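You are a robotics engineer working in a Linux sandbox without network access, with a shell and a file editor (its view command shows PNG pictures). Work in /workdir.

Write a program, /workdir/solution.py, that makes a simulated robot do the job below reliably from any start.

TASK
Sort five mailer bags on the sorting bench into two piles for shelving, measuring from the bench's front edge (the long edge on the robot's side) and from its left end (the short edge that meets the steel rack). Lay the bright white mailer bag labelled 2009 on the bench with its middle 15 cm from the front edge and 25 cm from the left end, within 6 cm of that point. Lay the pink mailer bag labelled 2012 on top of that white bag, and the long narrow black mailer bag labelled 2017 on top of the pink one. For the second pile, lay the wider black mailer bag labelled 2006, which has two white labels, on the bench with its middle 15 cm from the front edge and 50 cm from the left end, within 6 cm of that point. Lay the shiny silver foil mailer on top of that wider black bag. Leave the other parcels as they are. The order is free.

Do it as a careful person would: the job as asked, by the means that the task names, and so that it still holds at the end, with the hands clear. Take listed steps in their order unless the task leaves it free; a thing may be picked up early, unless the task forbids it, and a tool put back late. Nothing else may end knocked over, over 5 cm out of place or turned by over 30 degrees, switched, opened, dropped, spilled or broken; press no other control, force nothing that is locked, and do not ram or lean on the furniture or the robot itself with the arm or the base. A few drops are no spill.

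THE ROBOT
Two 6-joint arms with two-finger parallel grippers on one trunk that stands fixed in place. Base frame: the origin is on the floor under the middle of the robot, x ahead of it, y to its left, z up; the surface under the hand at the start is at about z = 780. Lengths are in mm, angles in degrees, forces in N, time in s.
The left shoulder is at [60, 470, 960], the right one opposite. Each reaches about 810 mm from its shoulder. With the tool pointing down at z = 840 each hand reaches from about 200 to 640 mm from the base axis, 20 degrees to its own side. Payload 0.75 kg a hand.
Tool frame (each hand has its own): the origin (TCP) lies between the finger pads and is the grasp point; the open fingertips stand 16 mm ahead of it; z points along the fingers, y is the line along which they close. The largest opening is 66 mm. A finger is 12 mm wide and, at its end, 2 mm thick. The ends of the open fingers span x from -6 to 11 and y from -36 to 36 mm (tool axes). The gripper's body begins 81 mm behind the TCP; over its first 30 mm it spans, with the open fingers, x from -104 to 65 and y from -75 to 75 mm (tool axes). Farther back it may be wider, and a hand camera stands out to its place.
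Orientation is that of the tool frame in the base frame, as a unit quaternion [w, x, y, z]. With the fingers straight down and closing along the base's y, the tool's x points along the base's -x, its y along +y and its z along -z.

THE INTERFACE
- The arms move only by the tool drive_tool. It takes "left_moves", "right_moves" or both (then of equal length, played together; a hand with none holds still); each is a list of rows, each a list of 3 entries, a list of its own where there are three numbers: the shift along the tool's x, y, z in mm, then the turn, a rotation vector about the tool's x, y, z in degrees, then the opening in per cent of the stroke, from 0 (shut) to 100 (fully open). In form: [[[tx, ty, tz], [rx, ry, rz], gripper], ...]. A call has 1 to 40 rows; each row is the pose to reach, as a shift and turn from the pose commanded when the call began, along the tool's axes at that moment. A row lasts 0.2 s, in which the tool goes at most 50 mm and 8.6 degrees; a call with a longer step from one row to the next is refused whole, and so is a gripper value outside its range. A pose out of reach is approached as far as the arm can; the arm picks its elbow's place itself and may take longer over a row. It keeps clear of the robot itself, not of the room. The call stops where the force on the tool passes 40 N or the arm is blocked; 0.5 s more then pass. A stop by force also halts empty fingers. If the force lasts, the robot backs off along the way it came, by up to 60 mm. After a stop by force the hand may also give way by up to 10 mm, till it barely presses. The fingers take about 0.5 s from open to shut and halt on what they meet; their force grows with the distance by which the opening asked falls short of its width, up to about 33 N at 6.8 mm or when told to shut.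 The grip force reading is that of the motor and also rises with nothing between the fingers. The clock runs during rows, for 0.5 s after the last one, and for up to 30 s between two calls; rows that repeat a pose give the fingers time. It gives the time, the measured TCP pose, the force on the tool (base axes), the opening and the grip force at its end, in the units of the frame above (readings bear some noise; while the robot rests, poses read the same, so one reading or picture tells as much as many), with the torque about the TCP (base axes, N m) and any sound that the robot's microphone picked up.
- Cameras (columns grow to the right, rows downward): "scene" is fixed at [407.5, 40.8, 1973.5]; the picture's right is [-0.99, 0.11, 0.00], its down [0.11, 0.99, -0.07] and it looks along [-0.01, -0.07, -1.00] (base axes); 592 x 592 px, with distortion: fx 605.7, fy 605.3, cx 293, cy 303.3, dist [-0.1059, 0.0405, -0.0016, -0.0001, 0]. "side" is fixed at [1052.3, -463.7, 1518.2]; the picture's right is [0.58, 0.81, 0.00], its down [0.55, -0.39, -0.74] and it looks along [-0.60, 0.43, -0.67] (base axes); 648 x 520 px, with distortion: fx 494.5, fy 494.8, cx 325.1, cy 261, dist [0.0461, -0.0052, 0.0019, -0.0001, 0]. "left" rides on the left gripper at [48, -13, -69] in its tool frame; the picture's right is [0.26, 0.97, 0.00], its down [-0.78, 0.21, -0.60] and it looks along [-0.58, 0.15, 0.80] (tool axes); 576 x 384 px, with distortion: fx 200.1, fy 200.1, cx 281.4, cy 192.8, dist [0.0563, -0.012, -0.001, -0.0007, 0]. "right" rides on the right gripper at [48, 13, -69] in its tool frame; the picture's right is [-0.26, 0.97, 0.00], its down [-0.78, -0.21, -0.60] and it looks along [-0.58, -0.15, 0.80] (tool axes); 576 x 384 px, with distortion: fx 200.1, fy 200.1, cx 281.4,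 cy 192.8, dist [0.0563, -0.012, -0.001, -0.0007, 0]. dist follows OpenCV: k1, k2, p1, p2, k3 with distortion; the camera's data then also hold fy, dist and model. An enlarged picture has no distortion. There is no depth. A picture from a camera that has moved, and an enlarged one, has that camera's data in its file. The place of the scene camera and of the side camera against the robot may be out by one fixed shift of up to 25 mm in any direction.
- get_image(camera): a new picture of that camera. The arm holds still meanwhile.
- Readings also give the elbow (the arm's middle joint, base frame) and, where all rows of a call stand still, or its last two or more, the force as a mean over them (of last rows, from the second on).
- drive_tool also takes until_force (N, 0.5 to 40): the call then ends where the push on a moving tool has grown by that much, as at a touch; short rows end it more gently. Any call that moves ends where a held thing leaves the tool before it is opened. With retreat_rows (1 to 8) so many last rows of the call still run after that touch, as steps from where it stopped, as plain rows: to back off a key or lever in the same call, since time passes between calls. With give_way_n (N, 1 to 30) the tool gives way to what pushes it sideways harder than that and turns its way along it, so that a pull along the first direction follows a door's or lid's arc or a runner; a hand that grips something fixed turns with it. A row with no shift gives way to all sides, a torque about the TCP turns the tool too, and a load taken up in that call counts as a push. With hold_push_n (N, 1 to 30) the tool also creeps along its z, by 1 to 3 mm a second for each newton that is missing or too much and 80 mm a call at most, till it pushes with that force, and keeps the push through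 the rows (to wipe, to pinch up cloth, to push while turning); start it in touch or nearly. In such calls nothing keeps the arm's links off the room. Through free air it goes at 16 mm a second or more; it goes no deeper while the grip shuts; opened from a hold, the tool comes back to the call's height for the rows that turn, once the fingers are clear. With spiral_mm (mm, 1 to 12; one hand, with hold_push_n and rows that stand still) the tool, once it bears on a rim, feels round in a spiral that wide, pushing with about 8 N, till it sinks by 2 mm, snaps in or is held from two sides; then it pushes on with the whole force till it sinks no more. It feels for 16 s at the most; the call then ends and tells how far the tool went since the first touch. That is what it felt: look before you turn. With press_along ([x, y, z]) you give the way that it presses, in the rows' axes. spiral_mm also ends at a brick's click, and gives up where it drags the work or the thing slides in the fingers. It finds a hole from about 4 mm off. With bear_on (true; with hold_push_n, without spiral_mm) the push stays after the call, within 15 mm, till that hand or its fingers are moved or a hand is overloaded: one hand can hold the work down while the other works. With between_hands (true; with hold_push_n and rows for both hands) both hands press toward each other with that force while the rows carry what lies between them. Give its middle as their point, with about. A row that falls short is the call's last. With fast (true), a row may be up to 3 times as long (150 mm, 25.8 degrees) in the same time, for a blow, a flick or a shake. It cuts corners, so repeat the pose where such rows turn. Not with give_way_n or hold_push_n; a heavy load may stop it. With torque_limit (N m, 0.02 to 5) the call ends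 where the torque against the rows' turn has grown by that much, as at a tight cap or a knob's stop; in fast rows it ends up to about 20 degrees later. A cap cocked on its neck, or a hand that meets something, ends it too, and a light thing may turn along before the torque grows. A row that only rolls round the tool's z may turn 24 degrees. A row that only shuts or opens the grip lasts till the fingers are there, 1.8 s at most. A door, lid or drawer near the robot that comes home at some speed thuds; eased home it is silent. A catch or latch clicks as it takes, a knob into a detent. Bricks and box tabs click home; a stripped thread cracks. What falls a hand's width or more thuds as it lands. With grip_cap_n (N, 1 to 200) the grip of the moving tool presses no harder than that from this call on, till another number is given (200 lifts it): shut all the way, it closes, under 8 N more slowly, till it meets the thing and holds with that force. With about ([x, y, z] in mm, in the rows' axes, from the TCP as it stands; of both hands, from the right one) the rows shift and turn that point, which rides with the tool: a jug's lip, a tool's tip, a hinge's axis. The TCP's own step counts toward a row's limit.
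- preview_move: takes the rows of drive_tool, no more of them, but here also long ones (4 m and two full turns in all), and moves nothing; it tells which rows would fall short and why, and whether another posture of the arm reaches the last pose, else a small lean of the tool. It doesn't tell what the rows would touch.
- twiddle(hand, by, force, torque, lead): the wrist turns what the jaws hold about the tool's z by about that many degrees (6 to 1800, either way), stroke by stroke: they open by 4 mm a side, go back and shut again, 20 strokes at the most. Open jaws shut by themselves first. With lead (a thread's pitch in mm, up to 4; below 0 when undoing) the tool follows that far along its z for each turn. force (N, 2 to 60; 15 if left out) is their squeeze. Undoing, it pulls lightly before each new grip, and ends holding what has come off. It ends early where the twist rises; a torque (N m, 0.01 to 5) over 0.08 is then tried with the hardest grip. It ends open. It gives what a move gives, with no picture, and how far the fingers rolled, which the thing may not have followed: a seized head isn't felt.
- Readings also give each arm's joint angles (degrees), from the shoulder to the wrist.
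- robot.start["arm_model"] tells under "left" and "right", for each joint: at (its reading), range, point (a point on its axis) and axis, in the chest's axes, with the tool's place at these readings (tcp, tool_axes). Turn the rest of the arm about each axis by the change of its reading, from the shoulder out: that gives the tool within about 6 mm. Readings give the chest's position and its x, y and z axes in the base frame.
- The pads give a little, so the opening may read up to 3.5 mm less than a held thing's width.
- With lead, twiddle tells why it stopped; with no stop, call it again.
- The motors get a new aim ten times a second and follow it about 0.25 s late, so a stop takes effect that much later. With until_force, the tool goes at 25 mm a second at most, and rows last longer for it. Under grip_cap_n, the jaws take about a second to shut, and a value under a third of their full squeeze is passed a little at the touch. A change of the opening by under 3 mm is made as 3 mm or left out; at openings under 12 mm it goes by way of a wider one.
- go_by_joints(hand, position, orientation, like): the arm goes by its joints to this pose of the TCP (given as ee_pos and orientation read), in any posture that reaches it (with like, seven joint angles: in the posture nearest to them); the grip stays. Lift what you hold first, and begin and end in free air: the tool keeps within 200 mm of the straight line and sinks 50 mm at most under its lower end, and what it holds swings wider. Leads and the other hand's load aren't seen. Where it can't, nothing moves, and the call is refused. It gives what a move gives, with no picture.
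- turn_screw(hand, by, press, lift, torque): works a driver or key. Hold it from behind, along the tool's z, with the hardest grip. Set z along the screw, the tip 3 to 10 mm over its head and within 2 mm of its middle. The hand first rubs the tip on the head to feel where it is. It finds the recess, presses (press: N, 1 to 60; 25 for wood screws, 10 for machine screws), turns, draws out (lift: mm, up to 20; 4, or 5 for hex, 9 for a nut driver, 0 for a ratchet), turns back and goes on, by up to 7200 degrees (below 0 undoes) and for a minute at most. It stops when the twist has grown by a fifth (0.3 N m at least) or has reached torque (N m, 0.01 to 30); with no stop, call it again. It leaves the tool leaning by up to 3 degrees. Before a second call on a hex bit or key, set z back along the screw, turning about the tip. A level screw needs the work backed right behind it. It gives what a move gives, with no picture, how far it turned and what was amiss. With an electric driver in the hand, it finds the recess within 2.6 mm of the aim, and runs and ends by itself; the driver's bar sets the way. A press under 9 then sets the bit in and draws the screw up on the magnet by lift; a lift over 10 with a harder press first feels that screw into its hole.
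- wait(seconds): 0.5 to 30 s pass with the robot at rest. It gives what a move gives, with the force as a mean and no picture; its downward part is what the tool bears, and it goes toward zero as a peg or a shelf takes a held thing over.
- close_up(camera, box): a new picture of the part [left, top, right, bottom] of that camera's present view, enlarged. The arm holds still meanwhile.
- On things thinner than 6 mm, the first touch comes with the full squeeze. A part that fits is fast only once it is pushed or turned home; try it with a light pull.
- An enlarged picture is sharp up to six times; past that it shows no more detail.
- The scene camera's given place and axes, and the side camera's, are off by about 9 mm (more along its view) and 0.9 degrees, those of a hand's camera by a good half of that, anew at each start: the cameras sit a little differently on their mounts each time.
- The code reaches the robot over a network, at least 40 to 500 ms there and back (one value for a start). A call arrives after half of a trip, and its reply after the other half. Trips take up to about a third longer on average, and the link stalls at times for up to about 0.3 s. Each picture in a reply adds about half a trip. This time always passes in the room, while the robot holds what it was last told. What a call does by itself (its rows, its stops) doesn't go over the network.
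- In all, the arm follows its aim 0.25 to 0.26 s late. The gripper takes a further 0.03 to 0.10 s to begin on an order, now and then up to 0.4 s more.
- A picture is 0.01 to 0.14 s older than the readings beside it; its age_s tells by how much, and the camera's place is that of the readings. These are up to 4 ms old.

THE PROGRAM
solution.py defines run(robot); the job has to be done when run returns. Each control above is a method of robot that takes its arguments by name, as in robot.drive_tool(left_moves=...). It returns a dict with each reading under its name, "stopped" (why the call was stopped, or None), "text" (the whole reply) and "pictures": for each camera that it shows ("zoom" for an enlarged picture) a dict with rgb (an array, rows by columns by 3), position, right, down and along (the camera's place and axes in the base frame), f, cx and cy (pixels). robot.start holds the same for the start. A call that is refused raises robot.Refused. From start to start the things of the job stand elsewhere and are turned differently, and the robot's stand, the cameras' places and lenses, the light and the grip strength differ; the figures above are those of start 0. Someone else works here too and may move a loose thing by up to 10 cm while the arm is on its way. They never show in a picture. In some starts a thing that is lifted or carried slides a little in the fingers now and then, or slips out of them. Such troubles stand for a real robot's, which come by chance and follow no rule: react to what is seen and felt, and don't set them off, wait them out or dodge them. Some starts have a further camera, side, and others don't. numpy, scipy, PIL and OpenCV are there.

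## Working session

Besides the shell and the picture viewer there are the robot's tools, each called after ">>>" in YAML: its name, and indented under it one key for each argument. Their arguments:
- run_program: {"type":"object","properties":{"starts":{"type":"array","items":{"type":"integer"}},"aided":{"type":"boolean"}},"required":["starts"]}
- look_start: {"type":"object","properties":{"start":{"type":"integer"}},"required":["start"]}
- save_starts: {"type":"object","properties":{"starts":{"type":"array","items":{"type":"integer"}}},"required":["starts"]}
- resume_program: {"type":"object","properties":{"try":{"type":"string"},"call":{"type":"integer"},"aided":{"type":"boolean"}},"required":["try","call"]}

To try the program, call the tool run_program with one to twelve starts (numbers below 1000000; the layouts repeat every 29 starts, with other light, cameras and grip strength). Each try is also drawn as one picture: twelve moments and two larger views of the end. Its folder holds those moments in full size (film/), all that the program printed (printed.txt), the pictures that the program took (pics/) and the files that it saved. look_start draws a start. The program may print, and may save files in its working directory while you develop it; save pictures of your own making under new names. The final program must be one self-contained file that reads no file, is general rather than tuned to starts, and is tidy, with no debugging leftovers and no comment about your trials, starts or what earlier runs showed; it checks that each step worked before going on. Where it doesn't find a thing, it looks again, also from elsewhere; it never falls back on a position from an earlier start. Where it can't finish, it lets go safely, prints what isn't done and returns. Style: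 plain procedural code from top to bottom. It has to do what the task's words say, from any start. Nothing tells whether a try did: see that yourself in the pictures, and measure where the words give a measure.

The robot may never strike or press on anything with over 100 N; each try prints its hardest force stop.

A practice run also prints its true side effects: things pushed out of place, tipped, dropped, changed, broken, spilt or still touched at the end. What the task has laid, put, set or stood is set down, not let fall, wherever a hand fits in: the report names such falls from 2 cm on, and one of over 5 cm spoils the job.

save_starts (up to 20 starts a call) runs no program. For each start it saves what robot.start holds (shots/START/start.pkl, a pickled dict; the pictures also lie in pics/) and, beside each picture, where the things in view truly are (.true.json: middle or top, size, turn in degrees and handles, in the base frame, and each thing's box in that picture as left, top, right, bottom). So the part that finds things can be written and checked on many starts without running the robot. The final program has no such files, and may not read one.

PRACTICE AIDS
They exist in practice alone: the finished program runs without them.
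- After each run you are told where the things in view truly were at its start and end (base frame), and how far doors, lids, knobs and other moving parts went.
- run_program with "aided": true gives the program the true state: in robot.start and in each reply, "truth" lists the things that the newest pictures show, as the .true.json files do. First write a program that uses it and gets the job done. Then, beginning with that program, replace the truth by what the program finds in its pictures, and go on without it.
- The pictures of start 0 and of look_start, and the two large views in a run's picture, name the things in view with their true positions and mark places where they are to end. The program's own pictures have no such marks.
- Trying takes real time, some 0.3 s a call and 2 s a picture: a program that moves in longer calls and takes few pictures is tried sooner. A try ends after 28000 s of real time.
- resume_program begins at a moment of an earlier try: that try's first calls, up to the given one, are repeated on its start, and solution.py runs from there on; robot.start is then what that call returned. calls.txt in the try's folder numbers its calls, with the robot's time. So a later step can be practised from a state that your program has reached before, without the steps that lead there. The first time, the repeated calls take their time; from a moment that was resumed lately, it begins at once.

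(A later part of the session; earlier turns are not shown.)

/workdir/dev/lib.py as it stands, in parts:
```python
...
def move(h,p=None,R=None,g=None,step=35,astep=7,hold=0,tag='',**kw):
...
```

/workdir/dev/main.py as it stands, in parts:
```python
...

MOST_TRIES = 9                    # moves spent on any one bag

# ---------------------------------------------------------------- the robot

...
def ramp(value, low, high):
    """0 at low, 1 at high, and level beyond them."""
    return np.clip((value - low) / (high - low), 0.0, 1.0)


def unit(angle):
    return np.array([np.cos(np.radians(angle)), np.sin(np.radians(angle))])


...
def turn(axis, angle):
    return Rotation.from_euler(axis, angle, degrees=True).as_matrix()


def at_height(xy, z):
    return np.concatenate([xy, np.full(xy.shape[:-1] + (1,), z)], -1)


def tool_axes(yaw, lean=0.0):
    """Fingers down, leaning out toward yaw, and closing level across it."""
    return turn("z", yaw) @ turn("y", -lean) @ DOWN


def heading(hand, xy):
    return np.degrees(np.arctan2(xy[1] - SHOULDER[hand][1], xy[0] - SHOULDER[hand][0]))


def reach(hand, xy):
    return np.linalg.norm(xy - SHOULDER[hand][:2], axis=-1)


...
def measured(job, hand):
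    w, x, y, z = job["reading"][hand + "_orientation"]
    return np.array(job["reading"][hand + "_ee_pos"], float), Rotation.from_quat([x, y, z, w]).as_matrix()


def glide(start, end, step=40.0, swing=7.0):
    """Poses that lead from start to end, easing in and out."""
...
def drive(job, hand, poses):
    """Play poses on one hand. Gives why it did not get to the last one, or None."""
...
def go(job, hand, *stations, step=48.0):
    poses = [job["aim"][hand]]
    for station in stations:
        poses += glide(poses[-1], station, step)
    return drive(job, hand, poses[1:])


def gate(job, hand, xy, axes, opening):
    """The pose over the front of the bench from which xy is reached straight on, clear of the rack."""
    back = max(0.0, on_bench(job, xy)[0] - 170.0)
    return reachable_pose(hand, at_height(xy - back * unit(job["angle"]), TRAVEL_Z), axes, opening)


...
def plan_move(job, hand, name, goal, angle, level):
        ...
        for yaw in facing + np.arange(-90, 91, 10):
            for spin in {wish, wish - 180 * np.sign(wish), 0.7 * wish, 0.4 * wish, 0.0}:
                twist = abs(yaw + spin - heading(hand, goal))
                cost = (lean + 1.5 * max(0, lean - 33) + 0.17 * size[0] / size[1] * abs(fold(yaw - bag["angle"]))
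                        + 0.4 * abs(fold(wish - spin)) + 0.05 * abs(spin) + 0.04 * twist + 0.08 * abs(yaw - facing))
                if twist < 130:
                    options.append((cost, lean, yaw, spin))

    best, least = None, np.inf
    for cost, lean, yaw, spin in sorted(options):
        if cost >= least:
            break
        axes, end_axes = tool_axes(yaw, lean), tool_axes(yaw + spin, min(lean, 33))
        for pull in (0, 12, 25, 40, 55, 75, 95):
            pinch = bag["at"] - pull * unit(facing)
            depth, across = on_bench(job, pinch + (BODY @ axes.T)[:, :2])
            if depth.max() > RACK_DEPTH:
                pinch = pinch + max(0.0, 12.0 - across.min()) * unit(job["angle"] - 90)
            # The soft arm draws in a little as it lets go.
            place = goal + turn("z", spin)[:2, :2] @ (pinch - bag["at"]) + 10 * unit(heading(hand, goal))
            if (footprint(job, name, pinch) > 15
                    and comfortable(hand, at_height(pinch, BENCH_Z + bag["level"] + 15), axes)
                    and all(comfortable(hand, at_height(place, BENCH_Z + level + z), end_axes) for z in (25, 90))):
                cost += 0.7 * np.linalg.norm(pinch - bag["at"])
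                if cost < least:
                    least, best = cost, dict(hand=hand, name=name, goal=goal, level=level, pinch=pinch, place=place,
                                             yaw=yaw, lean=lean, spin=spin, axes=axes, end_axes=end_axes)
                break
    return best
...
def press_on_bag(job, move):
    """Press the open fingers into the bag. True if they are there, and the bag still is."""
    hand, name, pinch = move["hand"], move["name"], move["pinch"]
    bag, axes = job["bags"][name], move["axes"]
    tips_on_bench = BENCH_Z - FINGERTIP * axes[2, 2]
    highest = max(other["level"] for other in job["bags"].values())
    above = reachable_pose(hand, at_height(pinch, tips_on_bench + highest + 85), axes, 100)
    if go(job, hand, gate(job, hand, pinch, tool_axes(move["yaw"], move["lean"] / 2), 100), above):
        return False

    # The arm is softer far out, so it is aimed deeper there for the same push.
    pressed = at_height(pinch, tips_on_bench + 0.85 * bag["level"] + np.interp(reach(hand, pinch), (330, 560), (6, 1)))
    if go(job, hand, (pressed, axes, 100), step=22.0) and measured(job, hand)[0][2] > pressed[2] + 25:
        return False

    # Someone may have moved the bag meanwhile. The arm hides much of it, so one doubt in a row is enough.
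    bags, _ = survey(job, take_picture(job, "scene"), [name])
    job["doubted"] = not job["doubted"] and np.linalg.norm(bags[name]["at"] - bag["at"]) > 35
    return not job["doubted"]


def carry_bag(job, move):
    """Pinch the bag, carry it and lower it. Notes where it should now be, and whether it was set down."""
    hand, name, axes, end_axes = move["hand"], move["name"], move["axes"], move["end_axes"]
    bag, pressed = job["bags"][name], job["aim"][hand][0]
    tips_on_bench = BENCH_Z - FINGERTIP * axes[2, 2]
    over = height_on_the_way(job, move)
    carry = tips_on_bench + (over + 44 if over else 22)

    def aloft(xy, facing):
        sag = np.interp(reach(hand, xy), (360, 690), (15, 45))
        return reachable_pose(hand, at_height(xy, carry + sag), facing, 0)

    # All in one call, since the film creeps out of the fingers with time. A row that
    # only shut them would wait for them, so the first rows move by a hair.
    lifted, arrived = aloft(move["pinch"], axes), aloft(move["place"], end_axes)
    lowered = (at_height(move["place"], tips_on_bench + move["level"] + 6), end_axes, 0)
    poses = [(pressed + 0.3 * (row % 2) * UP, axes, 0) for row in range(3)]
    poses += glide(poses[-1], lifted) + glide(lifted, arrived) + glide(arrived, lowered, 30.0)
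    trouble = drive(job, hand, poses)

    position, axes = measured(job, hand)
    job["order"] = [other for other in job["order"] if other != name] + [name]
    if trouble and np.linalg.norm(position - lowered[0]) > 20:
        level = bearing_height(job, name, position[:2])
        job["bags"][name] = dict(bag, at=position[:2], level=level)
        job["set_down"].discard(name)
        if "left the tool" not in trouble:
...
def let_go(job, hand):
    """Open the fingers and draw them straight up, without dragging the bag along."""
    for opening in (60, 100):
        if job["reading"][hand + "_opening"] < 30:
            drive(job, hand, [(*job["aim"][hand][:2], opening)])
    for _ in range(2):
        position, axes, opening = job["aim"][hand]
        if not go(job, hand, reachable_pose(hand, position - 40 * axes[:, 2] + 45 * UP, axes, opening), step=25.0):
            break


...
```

```bash
cd /workdir && cat dev/wrap.py dev/mk2.sh dev/mv.py dev/an.py dev/lg.py; ls runs | tail -30
```

```text
# ======== dev wrapper ========
import json as _json, time as _time
_NAMES={(174,230):'white',(160,187):'pink',(235,117):'long',(176,217):'wide',(200,120):'foil'}
_D=dict(pos={},tt={},moves=[],job=None)
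def _log(**k):
    open('log.jsonl','a').write(_json.dumps(k,default=lambda o:sorted(o) if isinstance(o,set) else np.round(np.asarray(o,float),2).tolist())+'\n')
def _track(r):
    if 'truth' not in r: return
    from scipy.optimize import linear_sum_assignment as lsa
    ts=[t for t in r['truth'] if 'mailer' in t['name']]
    for t in r['truth']:
        if 'bench' in t['name'] and 'top' in t: _D['c0']=np.array([t['top'][0]-130,t['top'][1]+850])
    rest=[]; got=set()
    for t in ts:
        n=_NAMES.get(tuple(int(v) for v in t['size'][:2])) if 'size' in t else None
        if n: _D['pos'][n]=np.array(t['centre'],float); _D['tt'][n]=t; got.add(n)
        elif 'size' not in t: rest.append(t)
    names=[n for n in BAGS if n not in got and n in _D['pos']]
    if rest and names:
        C=np.array([[np.linalg.norm(np.array(t['centre'])-_D['pos'][n])*0.01*(0.1 if n==_D.get('cur') else 1)+(1000 if ('foil' in t['name'])!=(n=='foil') else 0) for t in rest] for n in names])
        if len(rest)==len(names):
            for n,t in zip(names,rest): _D['pos'][n]=np.array(t['centre'],float); _D['tt'][n]=t
        else:
            for i,j in zip(*lsa(C)):
                if C[i,j]<900: _D['pos'][names[i]]=np.array(rest[j]['centre'],float); _D['tt'][names[i]]=rest[j]
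class _Spy:
    def __init__(s,r): s.r=r; s.start=r.start; s.Refused=r.Refused; s.n=0
    def __getattr__(s,k):
        f=getattr(s.r,k)
        def g(**kw):
            s.n+=1
            try: o=f(**kw)
            except s.Refused as e:
                _log(ev='refused',n=s.n,k=k,why=str(e)); _D['moves'].append('REF'); raise
            _track(o); _D['t']=o.get('time',_D.get('t'))
            if k=='drive_tool':
                h='left' if 'left_moves' in kw else 'right'; rows=kw[h+'_moves']
                _log(ev='drive',n=s.n,t=o['time'],h=h,rows=len(rows),g=rows[-1][2],p=o[h+'_ee_pos'],F=o[h+'_contact_force'],op=o[h+'_opening'],j=o[h+'_joint angles'],stop=o['stopped'],
                     bag=_D['tt'].get(_D.get('cur')),text=[l for l in o['text'].split('\n') if not l.startswith(('left_','right_','chest','time'))][:6])
            if k=='get_image' and _D.get('spoil'): _D['spoil'](kw['camera'],o['pictures'][kw['camera']],s.n)
            return o
        return g
_take=take_picture
def take_picture(job,name):
    c=_take(job,name); c['name']=name; _D['npic']=_D.get('npic',0)+1; c['k']=_D['npic']; return c
_survey=survey
def survey(job,camera,names):
    _D['job']=job; b,d=_survey(job,camera,names)
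    _log(ev='survey',n=job['robot'].n,t=_D.get('t'),cam=camera['name'],k=camera['k'],campos=camera['position'],args=[names if len(names)<5 else None],doubt=d,before=job['bags'],bags=b,order=job['order'],corner=job['corner'],angle=job['angle'],shift=job['shift'],true=_D['pos'],c0=_D.get('c0'),
         aim={h:[job['reading'][h+'_ee_pos'],job['reading'][h+'_orientation'],job['reading'][h+'_elbow']] for h in SHOULDER})
    return b,d
_fb=find_bench
def find_bench(camera):
    o=_fb(camera); _log(ev='bench',cam=camera['name'],corner=o[0],angle=o[1],q=o[2],c0=_D.get('c0')); return o
_press=press_on_bag
def press_on_bag(job,move):
    _D['cur']=move['name']; _log(ev='plan',hand=move['hand'],name=move['name'],goal=move['goal'],level=move['level'],plan=move)
    ok=_press(job,move); _D['moves'].append(move['name'][:2]+move['hand'][0].upper()+('' if ok else '?')); return ok
_drive=drive
def drive(job,hand,poses):
    t=_drive(job,hand,poses)
    if t: _log(ev='trouble',why=t); _D['moves'].append('!' if 'left the tool' in t else 'F' if 'force' in t else t[:12])
    return t
_lg=let_go
def let_go(job,hand):
    _lg(job,hand); _log(ev='moved')
_fo=fingertip_offset
def fingertip_offset(job,hand,spot):
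    o=_fo(job,hand,spot); _log(ev='cal',hand=hand,spot=spot,offset=o)
    if o is None: _D['moves'].append('nocal')
    return o
_run=run
def run(robot):
    _track(robot.start); t0=_time.time()
    _run(_Spy(robot))
    o=' '.join(_D['moves'])+f" | real {_time.time()-t0:.0f}"
    if 'c0' in _D and len(_D['pos'])==5:
        P=_D['pos']; c0=_D['c0']
        for n,b in BAGS.items():
            g=P[b['on']][:2] if b['on'] in BAGS else c0+[b['on'][0],-b['on'][1]]
            o+=f" {n[:2]} {np.linalg.norm(P[n][:2]-g):.0f}/z{P[n][2]-780:.0f}"
    print(o)
#!/bin/bash
cat /workdir/dev/main.py /workdir/dev/wrap.py "$@" > /workdir/solution.py
import sys,json,glob,re,numpy as np
R=lambda v:','.join(f'{x:.0f}' for x in v)
fold=lambda a:(a+90)%180-90
only=sys.argv[2].split(',') if len(sys.argv)>2 and sys.argv[2] else None
mx=int(sys.argv[3]) if len(sys.argv)>3 else 99
for d in sorted(glob.glob(sys.argv[1])):
    E=[json.loads(l) for l in open(d+'/log.jsonl')]; k=0; print(d)
    for i,e in enumerate(E):
        if e['ev']=='survey' and not (e['args'] and e['args'][0]): S=e
        if e['ev']=='plan' and e['plan']:
            k+=1
            if k>mx or (only and e['name'] not in only): continue
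            j=next((m for m in range(i,len(E)) if E[m]['ev']=='moved'),len(E)); D=[x for x in E[i:j] if x['ev']=='drive']; p=e['plan']
            nx=next((x for x in E[j:] if x['ev']=='survey'),None)
            b=S['bags'][e['name']]; t0=np.array(S['true'].get(e['name'],[0,0,0]))
            o=f"  {e['name']:5s}{e['hand'][0].upper()} lv{b['level']:.0f}>{e['level']:.0f} ln{p['lean']:2d} rel{fold(p['yaw']-b['angle']):4.0f} sp{p['spin']:4.0f} "
            c=[m for m,x in enumerate(D) if x['g']==0]
            if c:
                P=D[c[0]-1]; C=D[c[-1]]
                o+=f"press z{P['p'][2]-780:3.0f} F{P['F'][2]:3.0f}{'!' if P['stop'] else ' '} "+(f"off {R(np.array(P['p'][:2])-P['bag']['centre'][:2]):8s} mv{np.linalg.norm(np.array(P['bag']['centre'][:2])-t0[:2]):3.0f} " if P['bag'] else '')+f"| dt{C['t']-P['t']:.1f} op{C['op']:4.1f} z{C['p'][2]-780:3.0f} F{C['F'][2]:3.0f} "
                if C['stop']: o+=f"STOP {re.search(r'row (\d+)',C['stop']).group(1)}/{C['rows']} {'slip' if 'held' in C['stop'] else 'force'} "
                if C['bag']: o+=f"bag {R(np.array(C['bag']['centre'])-C['p'])} "
            else: o+='no pinch '
            if nx and e['name'] in nx['true']: t=nx['true'][e['name']]; o+=f"| end {R(np.array(t[:2])-e['goal'])} z{t[2]-780:.0f}"
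            print(o)
import sys,json,glob,numpy as np
R=lambda v:','.join(f'{x:.0f}' for x in v)
for d in sorted(glob.glob(sys.argv[1])):
    E=[json.loads(l) for l in open(d+'/log.jsonl')]
    S=[e for e in E if e['ev']=='survey' and not e['args'][0]]; B=[e for e in E if e['ev']=='bench']
    o=d[9:]+' cam '+R(S[0]['campos'])+' cal '+' '.join((R(e['offset']) if e['offset'] else 'None')+'@'+R(e['spot']) for e in E if e['ev']=='cal')
    if S[0]['true']:
        o+=f" corner {R(np.array(B[-1]['corner'])-B[-1]['c0'])} a{B[-1]['angle']} | "+' '.join(n[:2]+' '+R(np.array(b['at'])-S[1]['true'][n][:2]) for n,b in S[1]['bags'].items())
    print(o)
    if 'c' in sys.argv[2]:
        o='    check: '
        for e in E:
            if e['ev']=='survey' and e['args'][0] and e['cam']=='scene':
                n=e['args'][0][0]; o+=f"{n[:2]}{'?' if e['doubt'] else ''} {np.linalg.norm(np.array(e['bags'][n]['at'])-e['before'][n]['at']):.0f}/{e['bags'][n]['shown']:.1f} "
        print(o)
    if 'r' in sys.argv[2]:
        D=[e for e in E if e['ev'] in('drive','plan')]; o='    release: '
        for i,e in enumerate(D):
            if e['ev']=='plan': n=e['name']
            if e['ev']=='drive' and e['g']==0 and not e['stop'] and e.get('bag') and i+2<len(D) and D[i+1].get('rows',9)<4:
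                j=next(k for k in range(i+1,len(D)) if D[k].get('rows',9)>=4)
                if D[j].get('bag'): o+=f"{n[:2]} {R(np.array(D[j-1]['bag']['centre'])-e['bag']['centre'])}>{R(np.array(D[j]['bag']['centre'])-e['bag']['centre'])} "
        print(o)
import sys,json,numpy as np
d=sys.argv[1]; a=int(sys.argv[2]) if len(sys.argv)>2 else 0; b=int(sys.argv[3]) if len(sys.argv)>3 else 999
mode=sys.argv[4] if len(sys.argv)>4 else 'sp'
R=lambda v:','.join(f'{x:.0f}' for x in v)
n=0
for l in open(d+'/log.jsonl'):
    e=json.loads(l); n=e.get('n',n)
    if not a<=n<=b: continue
    if e['ev']=='cal': print('cal',e['hand'],e['spot'],e['offset'])
    if e['ev']=='survey' and 's' in mode:
        o=f"{n} t{e['t']:.0f} "
        for k,v in e['bags'].items():
            if e['args'] and e['args'][0] and k not in e['args'][0]: continue
            t=e['true'].get(k)
            o+=f"{k[:2]}{'?' if k in e['doubt'] else ''} {R(v['at'])} a{v['angle']:.0f} l{v['level']:.0f} "+(f"e{R(np.array(v['at'])-t[:2])} z{t[2]-780:.0f} " if t else '')+f"{v.get('score',0):.2f}/{v.get('shown',0):.1f}|"
        print(o)
    if e['ev']=='plan' and 'p' in mode:
        p=e['plan']; print('  PLAN',e['hand'],e['name'],R(e['goal']),f"lv{e['level']:.0f}",p and f"pinch {R(p['pinch'])} yaw {p['yaw']:.0f} lean {p['lean']} spin {p['spin']:.0f}")
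    if e['ev']=='drive' and ('d' in mode or e['stop']):
        t=e.get('bag'); print(f"     {n} t{e['t']} {e['h'][0]} rows{e['rows']} g{e['g']:.0f} p{R(e['p'])} F{R(e['F'])} op{e['op']} j{R(e['j'][4:])}",(f"bag {R(t['centre'])}" if t else ''),(e['stop'] or '')[:70])
010_start5
010_start8
011_start0
011_start12
011_start16
011_start19
011_start2
011_start24
011_start28
011_start3
011_start5
011_start8
012_start0
012_start12
012_start16
012_start19
012_start28
012_start3
012_start5
012_start8
016_start1
016_start101
016_start11
016_start132
016_start133
016_start147
016_start19
016_start24
016_start6
016_start8
```

```bash
cd /workdir && python3 dev/mv.py 'runs/016_*' '' 14 | cut -c1-170; tail -8 dev/main.py
```

```text
runs/016_start1
  whiteL lv0>0 ln12 rel  -1 sp   8 press z 30 F 15  off -12,5    mv  3 | dt6.3 op 1.1 z 30 F 15 bag 13,18,-11 | end 17,9 z17
  pink R lv0>42 ln33 rel  20 sp   4 press z 27 F 15  off -14,-2   mv  4 | dt6.9 op 4.0 z 63 F 10 bag 17,-4,-8 | end 7,-15 z56
  long R lv0>75 ln27 rel   5 sp  12 press z 27 F 14  off 2,6      mv  6 | dt8.0 op 6.8 z 96 F  9 bag 1,-11,-10 | end 2,-7 z85
  wide R lv0>0 ln 0 rel  -5 sp   6 press z 29 F 16  off 3,-5     mv  1 | dt9.2 op 1.8 z 27 F 15 bag -6,1,-9 | end 3,2 z16
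  foil R lv0>34 ln 0 rel   0 sp 104 press z 24 F 11  off 5,1      mv  1 | dt8.6 op 4.3 z 59 F  9 bag 2,-9,-9 | end 0,-1 z51
runs/016_start101
  whiteL lv0>0 ln 0 rel  -7 sp  -2 press z 30 F 17  off 6,-0     mv  3 | dt6.2 op 0.0 z 99 F  1 STOP 12/20 slip bag 67,16,-82 | end 152,70 z17
  whiteL lv0>0 ln 0 rel  -3 sp  22 press z 26 F 14  off 1,0      mv  2 | dt6.8 op 2.3 z 30 F 18 bag -6,-1,-10 | end 1,4 z17
  pink L lv0>42 ln15 rel -10 sp  -4 press z 24 F 12  off -1,1     mv  3 | dt6.8 op 4.9 z 65 F  8 bag -3,-4,-10 | end -6,-4 z58
  long R lv0>0 ln21 rel  10 sp   0 press z 26 F 14  off 4,2      mv  6 | dt6.1 op 1.4 z 33 F 17 bag -8,-4,-11 | end -8,-6 z18
  long L lv0>75 ln 6 rel  -1 sp -20 press z 22 F 11  off 3,5      mv  3 | dt6.6 op 1.8 z102 F 11 bag -4,-8,-17 | end 1,-25 z81
  wide R lv0>0 ln 0 rel  -8 sp   4 press z 27 F 16  off 8,-1     mv  1 | dt6.1 op 2.3 z 30 F 16 bag -3,2,-10 | end -6,-1 z16
  foil R lv0>34 ln 0 rel  -4 sp  92 press z 24 F 13  off 6,-3     mv  1 | dt8.1 op 6.0 z 59 F  9 bag -2,-7,-11 | end 4,6 z50
runs/016_start11
  whiteL lv0>0 ln 6 rel  -3 sp   6 no pinch | end 147,120 z16
  whiteL lv0>0 ln 0 rel   1 sp   6 press z 31 F 18  off 6,-12    mv  2 | dt6.8 op 6.5 z 26 F 12 bag -5,8,-6 | end -4,5 z17
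  pink L lv0>42 ln33 rel -43 sp  -5 press z 25 F 14  off -5,-3    mv  2 | dt7.7 op 2.7 z 65 F  9 bag 4,10,-11 | end -6,10 z56
  long R lv0>0 ln30 rel   4 sp -14 press z 22 F 12  off -21,-21  mv  2 | dt7.1 op 2.0 z 28 F 13 bag 20,9,-12 | end -2,12 z17
  long L lv0>75 ln 9 rel  -9 sp   8 press z 24 F 14  off 4,-10    mv  1 | dt7.2 op 9.4 z 99 F  9 bag -8,3,-13 | end -5,-4 z82
  wide R lv0>0 ln 0 rel  -3 sp  12 press z 27 F 16  off 12,-11   mv  1 | dt7.0 op 0.0 z 28 F 14 bag -15,5,-9 | end -14,6 z15
  foil R lv0>34 ln 0 rel  -1 sp  96 press z 24 F 12  off 3,-12    mv  3 | dt8.9 op 3.2 z 58 F  9 bag -4,-1,-7 | end -4,-2 z51
runs/016_start132
  whiteL lv0>0 ln 0 rel  -1 sp  10 press z 29 F 16  off 12,-10   mv  4 | dt6.5 op 6.1 z 27 F 13 bag -14,6,-8 | end -10,7 z17
  pink L lv0>42 ln24 rel -32 sp -20 press z 27 F 13  off 6,-9     mv  3 | dt6.6 op 6.5 z 65 F 10 bag -4,12,-8 | end -2,11 z59
  long R lv0>0 ln12 rel   2 sp   0 press z 25 F 13  off -4,-11   mv  2 | dt6.1 op 6.8 z 26 F 12 bag 6,10,-8 | end 6,13 z17
  long L lv0>75 ln 3 rel -11 sp -28 press z 22 F 13  off -8,-9    mv  1 | dt6.1 op 2.9 z 99 F 11 bag 14,3,-15 | end 20,4 z83
  wide R lv0>0 ln 0 rel  -1 sp   8 press z 26 F 16  off -0,-6    mv  1 | dt5.6 op 6.7 z 27 F 17 bag -4,6,-8 | end 1,16 z16
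  foil R lv0>34 ln 0 rel   1 sp  96 press z 24 F 13  off -2,-11   mv  2 | dt8.1 op 4.6 z 58 F  8 bag -7,6,-6 | end -5,8 z52
runs/016_start133
  whiteL lv0>0 ln 6 rel   4 sp  10 press z 29 F 15  off 10,2     mv  3 | dt7.4 op 1.9 z 31 F 17 bag -11,-2,-11 | end -9,2 z17
  pink L lv0>42 ln36 rel -29 sp -11 press z 24 F 13  off 9,4      mv  4 | dt7.4 op 1.2 z 64 F  8 bag -9,-1,-10 | end -5,0 z58
  long R lv0>0 ln33 rel   5 sp   0 press z 25 F 13  off 7,-0     mv  2 | dt6.4 op 1.0 z 31 F 17 bag -5,1,-10 | end -10,7 z17
  long L lv0>75 ln 0 rel  -0 sp   4 press z 22 F 13  off 6,3      mv  3 | dt6.5 op 9.4 z 96 F  7 bag -9,-1,-10 | end 2,-18 z83
  wide R lv0>0 ln 0 rel   1 sp   4 press z 28 F 15  off 12,-0    mv  1 | dt6.6 op 1.4 z 26 F 12 bag -12,5,-5 | end -11,1 z17
  foil R lv0>34 ln 0 rel   4 sp 100 press z 22 F 12  off 5,-5     mv  5 | dt9.0 op 5.0 z 58 F 10 bag -7,2,-3 | end -4,0 z52
runs/016_start147
  whiteL lv0>0 ln 0 rel  -3 sp   8 no pinch | end 253,122 z27
  whiteL lv0>0 ln 0 rel  -3 sp   8 press z 27 F 17  off 6,28     mv  1 | dt6.9 op 6.0 z 26 F 17 bag -5,-11,-6 | end -1,-23 z17
  pink L lv0>42 ln 9 rel -26 sp -20 press z 25 F 13  off 8,23     mv  4 | dt7.4 op 1.2 z 67 F  9 bag -8,-5,-11 | end -6,-13 z56
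  long R lv0>0 ln24 rel  14 sp   0 press z 28 F 15  off 8,12     mv  3 | dt9.7 op 2.2 z 29 F 14 bag -5,-11,-10 | end -5,-15 z16
  long L lv0>75 ln 3 rel -10 sp -16 press z 23 F 12  off -4,13    mv  3 | dt6.8 op 1.2 z 99 F 10 bag 6,-1,-21 | end 10,-2 z78
  wide R lv0>0 ln 0 rel  -7 sp   6 press z 28 F 15  off 6,6      mv  3 | dt6.7 op 1.6 z 29 F 13 bag -4,-14,-10 | end -4,-12 z16
  foil R lv0>34 ln 3 rel   2 sp  92 press z 21 F 12  off 12,6     mv  5 | dt8.5 op 6.2 z 58 F  8 bag 3,-16,-4 | end 0,-16 z54
runs/016_start19
  whiteL lv0>0 ln 0 rel  11 sp   6 no pinch | end 164,174 z16
  whiteL lv0>0 ln 0 rel   7 sp   6 press z 30 F 17  off 0,-11    mv  2 | dt7.4 op 0.9 z 31 F 16 bag 0,4,-13 | end 2,2 z16
  pink L lv0>42 ln27 rel  57 sp -88 press z 23 F 12  off -2,-6    mv  1 | dt9.2 op 7.0 z 62 F  8 bag 4,-6,-7 | end 32,-6 z48
  pink L lv42>42 ln 0 rel  -6 sp -20 press z 57 F 10  off -0,-8    mv  1 | dt6.9 op 2.9 z 64 F  7 bag 7,-3,-12 | end 9,-13 z47
  long R lv0>0 ln33 rel  13 sp   2 press z 30 F 14  off -6,-7    mv  4 | dt7.0 op 3.4 z 24 F 12 bag 13,1,-4 | end 7,8 z17
  long L lv0>75 ln 9 rel -19 sp  16 press z 21 F 12  off -8,-5    mv  3 | dt6.9 op 0.8 z139 F -2 STOP 14/17 slip bag -54,-52,-90 | end -52,-61 z47
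  long L lv67>75 ln 0 rel  -3 sp  44 press z 73 F  6  off 6,-6     mv  1 | dt6.8 op 0.0 z 94 F  6 bag -64,-45,-61 | end -58,-52 z33
  long L lv57>75 ln 0 rel   0 sp  48 press z 65 F  6  off 6,-4     mv  0 | dt4.9 op 0.0 z138 F  3 STOP 9/19 slip bag -10,-7,-115 | end -63,-60 z23
  long L lv39>75 ln 0 rel  -1 sp  48 press z 50 F  6  off 0,-3     mv  1 | dt9.0 op 0.4 z138 F  3 STOP 8/19 slip bag -14,-5,-118 | end -75,-67 z19
  pink L lv42>42 ln 0 rel   2 sp -24 press z 56 F  9  off 3,-11    mv  1 | dt6.9 op 0.0 z 88 F -2 STOP 14/15 slip bag 17,-8,-43 | end 22,-15 z45
  pink L lv42>42 ln 0 rel  -4 sp -12 press z 55 F  8  off 1,2      mv  2 | dt9.1 op 0.0 z107 F -3 STOP 10/13 slip bag 29,-19,-65 | end 34,-22 z42
  pink L lv42>42 ln 0 rel  -4 sp   8 press z 53 F  6  off -1,-1    mv  2 | dt6.9 op 0.8 z 64 F  6 bag -8,-11,-15 | end 3,-26 z43
  long L lv0>75 ln 0 rel   1 sp  24 press z 26 F 15  off -2,-4    mv  1 | dt7.4 op 8.2 z 94 F  6 bag 1,4,-12 | end 0,-24 z69
  long L lv75>0 ln 0 rel   2 sp   0 press z 80 F  6  off -7,-7    mv  2 | dt4.4 op 0.0 z143 F -2 STOP 9/20 slip bag -20,-29,-99 | end -20,-228 z44
runs/016_start24
  whiteL lv0>0 ln 0 rel  15 sp  18 press z 30 F 17  off -2,-22   mv  3 | dt8.0 op 3.2 z 29 F 16 bag -2,12,-9 | end 1,6 z17
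  pink L lv0>42 ln12 rel -19 sp   0 press z 23 F 14  off -5,-6    mv  5 | dt7.1 op 7.3 z 65 F  8 bag 8,9,-4 | end 9,3 z59
  long R lv0>0 ln24 rel  19 sp   0 press z 25 F 14  off -7,-10   mv  3 | dt6.6 op 5.1 z 29 F 13 bag 7,6,-10 | end 5,13 z17
  long L lv0>75 ln 3 rel  -5 sp   8 press z 19 F 10  off -9,-12   mv  2 | dt6.4 op 2.7 z 97 F  8 bag 7,8,-15 | end 10,-16 z64
  long L lv75>75 ln 0 rel   0 sp   8 press z 83 F  8  off 4,-18    mv  1 | dt5.1 op 0.0 z133 F -0 STOP 7/12 slip bag -7,3,-81 | end 4,-29 z52
  long L lv70>75 ln 0 rel  -2 sp  28 press z 79 F  6  off -2,-15   mv  2 | dt5.4 op 0.0 z 98 F  5 bag -4,-36,-54 | end 1,-43 z44
  long L lv50>75 ln 0 rel  -3 sp  28 press z 62 F  7  off -3,-11   mv  1 | dt7.5 op 0.0 z133 F -0 STOP 8/15 slip bag -5,-1,-93 | end 6,-54 z40
  long L lv33>75 ln 0 rel  -5 sp  48 press z 48 F  8  off -8,-9    mv  3 | dt6.6 op 0.0 z117 F -2 STOP 7/18 slip bag 7,-3,-83 | end 9,-70 z34
  long L lv23>75 ln 0 rel   2 sp  56 press z 39 F  8  off -6,-7    mv  0 | dt7.8 op 0.0 z125 F -2 STOP 8/20 slip bag -3,-1,-98 | end -2,-79 z27
  long L lv19>75 ln 0 rel  -1 sp  40 press z 34 F  7  off -5,-7    mv  1 | dt7.4 op 1.1 z 97 F  6 bag 11,-0,-16 | end 15,-32 z54
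  long L lv65>75 ln 0 rel  -5 sp -20 press z 75 F  7  off 8,-13    mv  1 | dt4.3 op 0.0 z130 F -3 STOP 7/14 slip bag 3,-2,-84 | end 24,-44 z46
  wide R lv0>0 ln 0 rel  -4 sp  12 press z 27 F 15  off 3,-3     mv  2 | dt6.2 op 1.9 z 27 F 14 bag -6,4,-8 | end 0,9 z16
  foil R lv0>34 ln 0 rel   3 sp  88 press z 23 F 12  off -2,-6    mv  2 | dt8.3 op 1.9 z 58 F  8 bag -2,4,-6 | end -5,-221 z15
  foil R lv0>34 ln 0 rel   2 sp  20 press z 24 F 10  off 6,-7     mv  1 | dt10.5 op 7.0 z 56 F  8 bag 1,6,-5 | end -6,6 z51
runs/016_start6
  whiteL lv0>0 ln 0 rel  -3 sp  -6 press z 31 F 16  off 7,15     mv  2 | dt6.2 op 7.1 z 24 F 10 bag -6,-12,-4 | end -15,-3 z17
  pink L lv0>42 ln33 rel  19 sp  76 press z 20 F 12  off -6,22    mv  3 | dt7.7 op 5.3 z 62 F 10 bag 9,-12,-8 | end 1,-25 z55
  long R lv0>0 ln33 rel  27 sp   0 press z 27 F 16  off -11,5    mv  3 | dt6.4 op 4.4 z 29 F 13 bag 18,-11,-11 | end 5,-16 z17
  long L lv0>75 ln 6 rel  -5 sp  -4 press z 20 F  9  off -4,15    mv  3 | dt6.5 op 0.0 z100 F  9 bag 12,-10,-23 | end 21,-2 z74
  wide R lv0>0 ln 0 rel  -7 sp   4 press z 27 F 18  off 5,10     mv  1 | dt6.1 op 3.2 z 28 F 15 bag 0,-14,-9 | end 11,-12 z16
  foil R lv0>34 ln 6 rel   3 sp  88 press z 23 F 12  off -1,9     mv  4 | dt7.6 op 1.2 z 59 F 10 bag 6,-2,-7 | end 18,-3 z50
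runs/016_start8
  whiteL lv0>0 ln 0 rel   6 sp   2 press z 31 F 17  off 7,-1     mv  3 | dt6.9 op 2.9 z 28 F 16 bag -8,5,-7 | end -2,-5 z17
  pink L lv0>42 ln30 rel -53 sp -24 press z 23 F 12  off -15,13   mv  3 | dt7.5 op 3.8 z 64 F  8 bag 10,-15,-8 | end 1,2 z55
  long R lv0>0 ln27 rel   2 sp -18 press z 27 F 13  off -2,-6    mv  2 | dt6.9 op 4.5 z 29 F 14 bag 4,-4,-10 | end 4,-4 z17
  long L lv0>75 ln 0 rel  -4 sp -36 press z 21 F 11  off -9,11    mv  2 | dt6.7 op 1.0 z137 F -1 STOP 15/19 slip bag -107,-53,-108 | end -102,-55 z29
  long L lv24>75 ln 0 rel  -6 sp   4 press z 40 F  6  off -6,10    mv  0 | dt6.3 op 0.0 z 98 F -3 STOP 16/16 slip bag -72,28,-47 | end -65,21 z51
  long L lv75>75 ln 0 rel  -4 sp  84 press z 86 F  7  off 14,-13   mv  1 | dt5.5 op 0.0 z136 F -1 STOP 8/23 slip bag -12,4,-86 | end -64,-4 z50
  long L lv75>75 ln 0 rel   3 sp  72 press z 85 F  7  off 7,-11    mv  0 | dt11.3 op 1.6 z100 F  9 bag -12,2,-32 | end -5,-0 z58
  long L lv73>0 ln18 rel   7 sp -72 press z 82 F  8  off 8,-11    mv  1 | dt7.1 op 0.0 z150 F  4 STOP 9/24 slip bag -14,1,-92 | end -170,11 z58
  long L lv43>0 ln15 rel  12 sp -68 press z 62 F 12  off 6,-6     mv  1 | dt8.4 op 7.0 z 33 F 15 bag 4,3,-15 | end 13,13 z16
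  pink L lv13>42 ln 0 rel  -1 sp  -8 press z 34 F  9  off 9,-12    mv  1 | dt6.8 op 6.7 z 66 F 10 bag -8,7,-10 | end -7,4 z53
  long L lv0>75 ln 9 rel   4 sp  80 press z 20 F 12  off -4,6     mv  2 | dt8.5 op 6.1 z100 F 12 bag -2,-1,-20 | end 1,-1 z79
  wide R lv0>0 ln 0 rel   1 sp   4 press z 26 F 16  off 1,-0     mv  1 | dt6.8 op 4.2 z 28 F 14 bag 1,-4,-9 | end 4,-6 z16
  foil R lv0>34 ln 0 rel  -0 sp 100 press z 23 F 12  off -2,-4    mv  3 | dt9.1 op 1.3 z 59 F  9 bag -2,-1,-5 | end -8,-2 z52
                carry_bag(job, move)
            let_go(job, move["hand"])
            park(job, move["hand"])
        locate_bags(job)

    undone = [BAGS[name]["title"] + (" is not in place" if name in job["bags"] else " was not found")
              for name in BAGS if not in_place(job, name)]
    print("Not done: " + "; ".join(undone) + "." if undone else "Both piles are laid.")
```

```bash
cd /workdir && cp dev/main.py dev/main_016.py && python3 - <<'EOF'
import re
s=open('dev/main.py').read()
def rep(a,b):
    global s
    assert s.count(a)==1,(a,s.count(a))
    s=s.replace(a,b)
rep('''MOST_TRIES = 9                    # moves spent on any one bag
''','''MOST_TRIES = 9                    # moves spent on any one bag
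PINCH_PUSH = 12.5                 # N, as read, with which the open fingers raise a fold of film
''')
rep("max(0.0, 12.0 - across.min())","max(0.0, 18.0 - across.min())")
rep('''            # The soft arm draws in a little as it lets go.
            place = goal + turn("z", spin)[:2, :2] @ (pinch - bag["at"]) + 10 * unit(heading(hand, goal))
''','''            place = goal + turn("z", spin)[:2, :2] @ (pinch - bag["at"]) + draw_in
''')
rep('''    best, least = None, np.inf
    for cost''','''    # The soft arm draws in a little as it lets go, less so on a pile that yields.
    draw_in = 10 * ramp(level, 75, 30) * unit(heading(hand, goal))
    best, least = None, np.inf
    for cost''')
rep('''    if go(job, hand, gate(job, hand, pinch, tool_axes(move["yaw"], move["lean"] / 2), 100), above):
        return False

    # The arm is softer far out, so it is aimed deeper there for the same push.
    pressed = at_height(pinch, tips_on_bench + 0.85 * bag["level"] + np.interp(reach(hand, pinch), (330, 560), (6, 1)))
    if go(job, hand, (pressed, axes, 100), step=22.0) and measured(job, hand)[0][2] > pressed[2] + 25:
        return False
''','''    if go(job, hand, gate(job, hand, pinch, tool_axes(move["yaw"], move["lean"] / 2), 100), above, step=36.0):
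        return False

    # The arm is softer far out, so it is aimed deeper there. A pile gives way,
    # so the fingers go on till they meet the push, which grows with each new try.
    push = PINCH_PUSH + np.clip(job["tries"][name] - 2, 0, 4)
    bottom = tips_on_bench + np.interp(reach(hand, pinch), (330, 560), (6, 1))
    z = bottom + 0.85 * bag["level"]
    for _ in range(5):
        if go(job, hand, (at_height(pinch, z), axes, 100), step=22.0):
            if measured(job, hand)[0][2] > z + 25:
                return False
            break
        deeper = min(2.5 * (push - job["reading"][hand + "_contact_force"][2]), z - bottom + 5)
        if deeper < 3:
            break
        z -= deeper
''')
rep('''    carry = tips_on_bench + (over + 44 if over else 22)
''','''    carry = tips_on_bench + (over + 68 if over else 22)
''')
rep('''    poses += glide(poses[-1], lifted) + glide(lifted, arrived) + glide(arrived, lowered, 30.0)
''','''    poses += glide(poses[-1], lifted) + [lifted] * bool(over) + glide(lifted, arrived) + glide(arrived, lowered, 30.0)
''')
rep('''    """Open the fingers and draw them straight up, without dragging the bag along."""
    for opening in (60, 100):
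        if job["reading"][hand + "_opening"] < 30:
            drive(job, hand, [(*job["aim"][hand][:2], opening)])
''','''    """Open the fingers wide and draw them straight up, without dragging the bag along."""
    for _ in range(2):
        if job["reading"][hand + "_opening"] < 55:
            drive(job, hand, [(*job["aim"][hand][:2], 100)])
''')
open('dev/main.py','w').write(s)
EOF
cat dev/tp.py | head -60; dev/mk2.sh
```

```text
import sys,time; sys.path.insert(0,'/workdir/dev')
from common import load,np
import main as M
DIM={'white':83,'pink':103,'long':0,'wide':87,'foil':0}
for i in map(int,sys.argv[1:]):
    s,T,c0=load(i%1000)
    job=dict(reading=s,bags={n:dict(at=np.array(T[n]['centre'][:2]),angle=M.fold(T[n]['yaw']+DIM[n]),level=0.) for n in M.BAGS},order=list(M.BAGS),corner=c0,angle=0.,set_down=set(),tries=dict.fromkeys(M.BAGS,0))
    d,a=M.on_bench(job,M.GRID); job['clutter']=(a>810)&(d>270)|(d>520)
    o=f'{i} '; t0=time.time()
    if i>=1000:
        r=np.random.default_rng(i); n=list(M.BAGS)[r.integers(5)]; v=100*M.unit(r.uniform(-100,100)); job['bags'][n]['at']+=v; o+=f'[{n} {v.round()}] '
    while name:=M.next_bag(job):
        job['tries'][name]+=1
        p=M.next_move(job,name)
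        if p is None: o+=f'{name} NOPLAN'; break
        name=p['name']; hand=p['hand']; goal=p['goal']; b=job['bags'][name]
        o+=f"{name[:2]}{hand[0].upper()} l{p['lean']} r{M.fold(p['yaw']-b['angle']):.0f} s{p['spin']:.0f} o{np.linalg.norm(p['pinch']-b['at']):.0f}"+(f" {goal.round()}" if name in('long','pink','foil') and p['level']==0 else '')+'|'
        job['bags'][name]=dict(at=goal,angle=b['angle']+p['spin'],level=p['level']); job['set_down'].add(name)
        job['order']=[x for x in job['order'] if x!=name]+[name]
    print(o,f'{time.time()-t0:.1f}',flush=True)
```

```bash
cd /workdir && timeout 550 python3 dev/tp.py 0 3 6 8 19 24 1003 1007 1011 2>&1 | cut -c1-250
```

```text
0 whL l6 r-3 s7 o0|piL l27 r-49 s-13 o12|loR l33 r28 s0 o0 [411.  -4.]|loL l3 r-4 s-1 o0|wiR l0 r1 s3 o0|foR l0 r-3 s100 o0| 2.0
3 whL l3 r-2 s7 o0|piL l33 r-66 s-22 o0|loR l21 r22 s0 o0 [414.  -1.]|loL l3 r-3 s0 o0|wiR l0 r1 s3 o0|foR l0 r3 s96 o0| 1.3
6 whL l0 r-5 s-6 o0|piL l33 r40 s76 o12|loR l33 r18 s0 o12 [414.  -1.]|loL l3 r-3 s0 o0|wiR l0 r1 s3 o0|foR l3 r-2 s92 o0| 1.6
8 whL l0 r1 s-2 o4|piL l33 r-42 s0 o12|loR l27 r14 s0 o0 [375. -28.]|loL l3 r-14 s0 o0|wiR l0 r-2 s1 o0|foR l0 r-2 s90 o0| 1.6
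19 whL l0 r-2 s3 o21|piL l30 r37 s90 o0|loR l33 r26 s0 o0 [402. -10.]|loL l3 r-1 s4 o0|wiR l0 r1 s3 o0|foR l0 r-2 s90 o0| 1.1
24 whL l0 r15 s16 o11|piL l12 r-18 s-13 o0|loR l27 r23 s0 o0 [414.  -1.]|loL l3 r3 s6 o0|wiR l0 r-5 s10 o0|foR l0 r0 s85 o0| 1.0
1003 [pink [ 66. -75.]] whL l3 r-2 s7 o0|pink NOPLAN 0.8
1007 [white [45. 89.]] whL l27 r36 s0 o60|piL l12 r18 s72 o0|loR l18 r18 s0 o0 [414.  -1.]|loL l3 r-3 s0 o0|wiR l0 r2 s3 o0|foR l0 r0 s95 o0| 1.1
1011 [pink [98. 22.]] whL l3 r-2 s6 o0|piL l42 r-44 s-15 o55 [594. 221.]|piL l3 r-5 s0 o0|loR l36 r8 s0 o12 [384. -22.]|loL l3 r-8 s-11 o0|wiR l0 r-5 s7 o0|foR l0 r-2 s90 o0| 1.6
```

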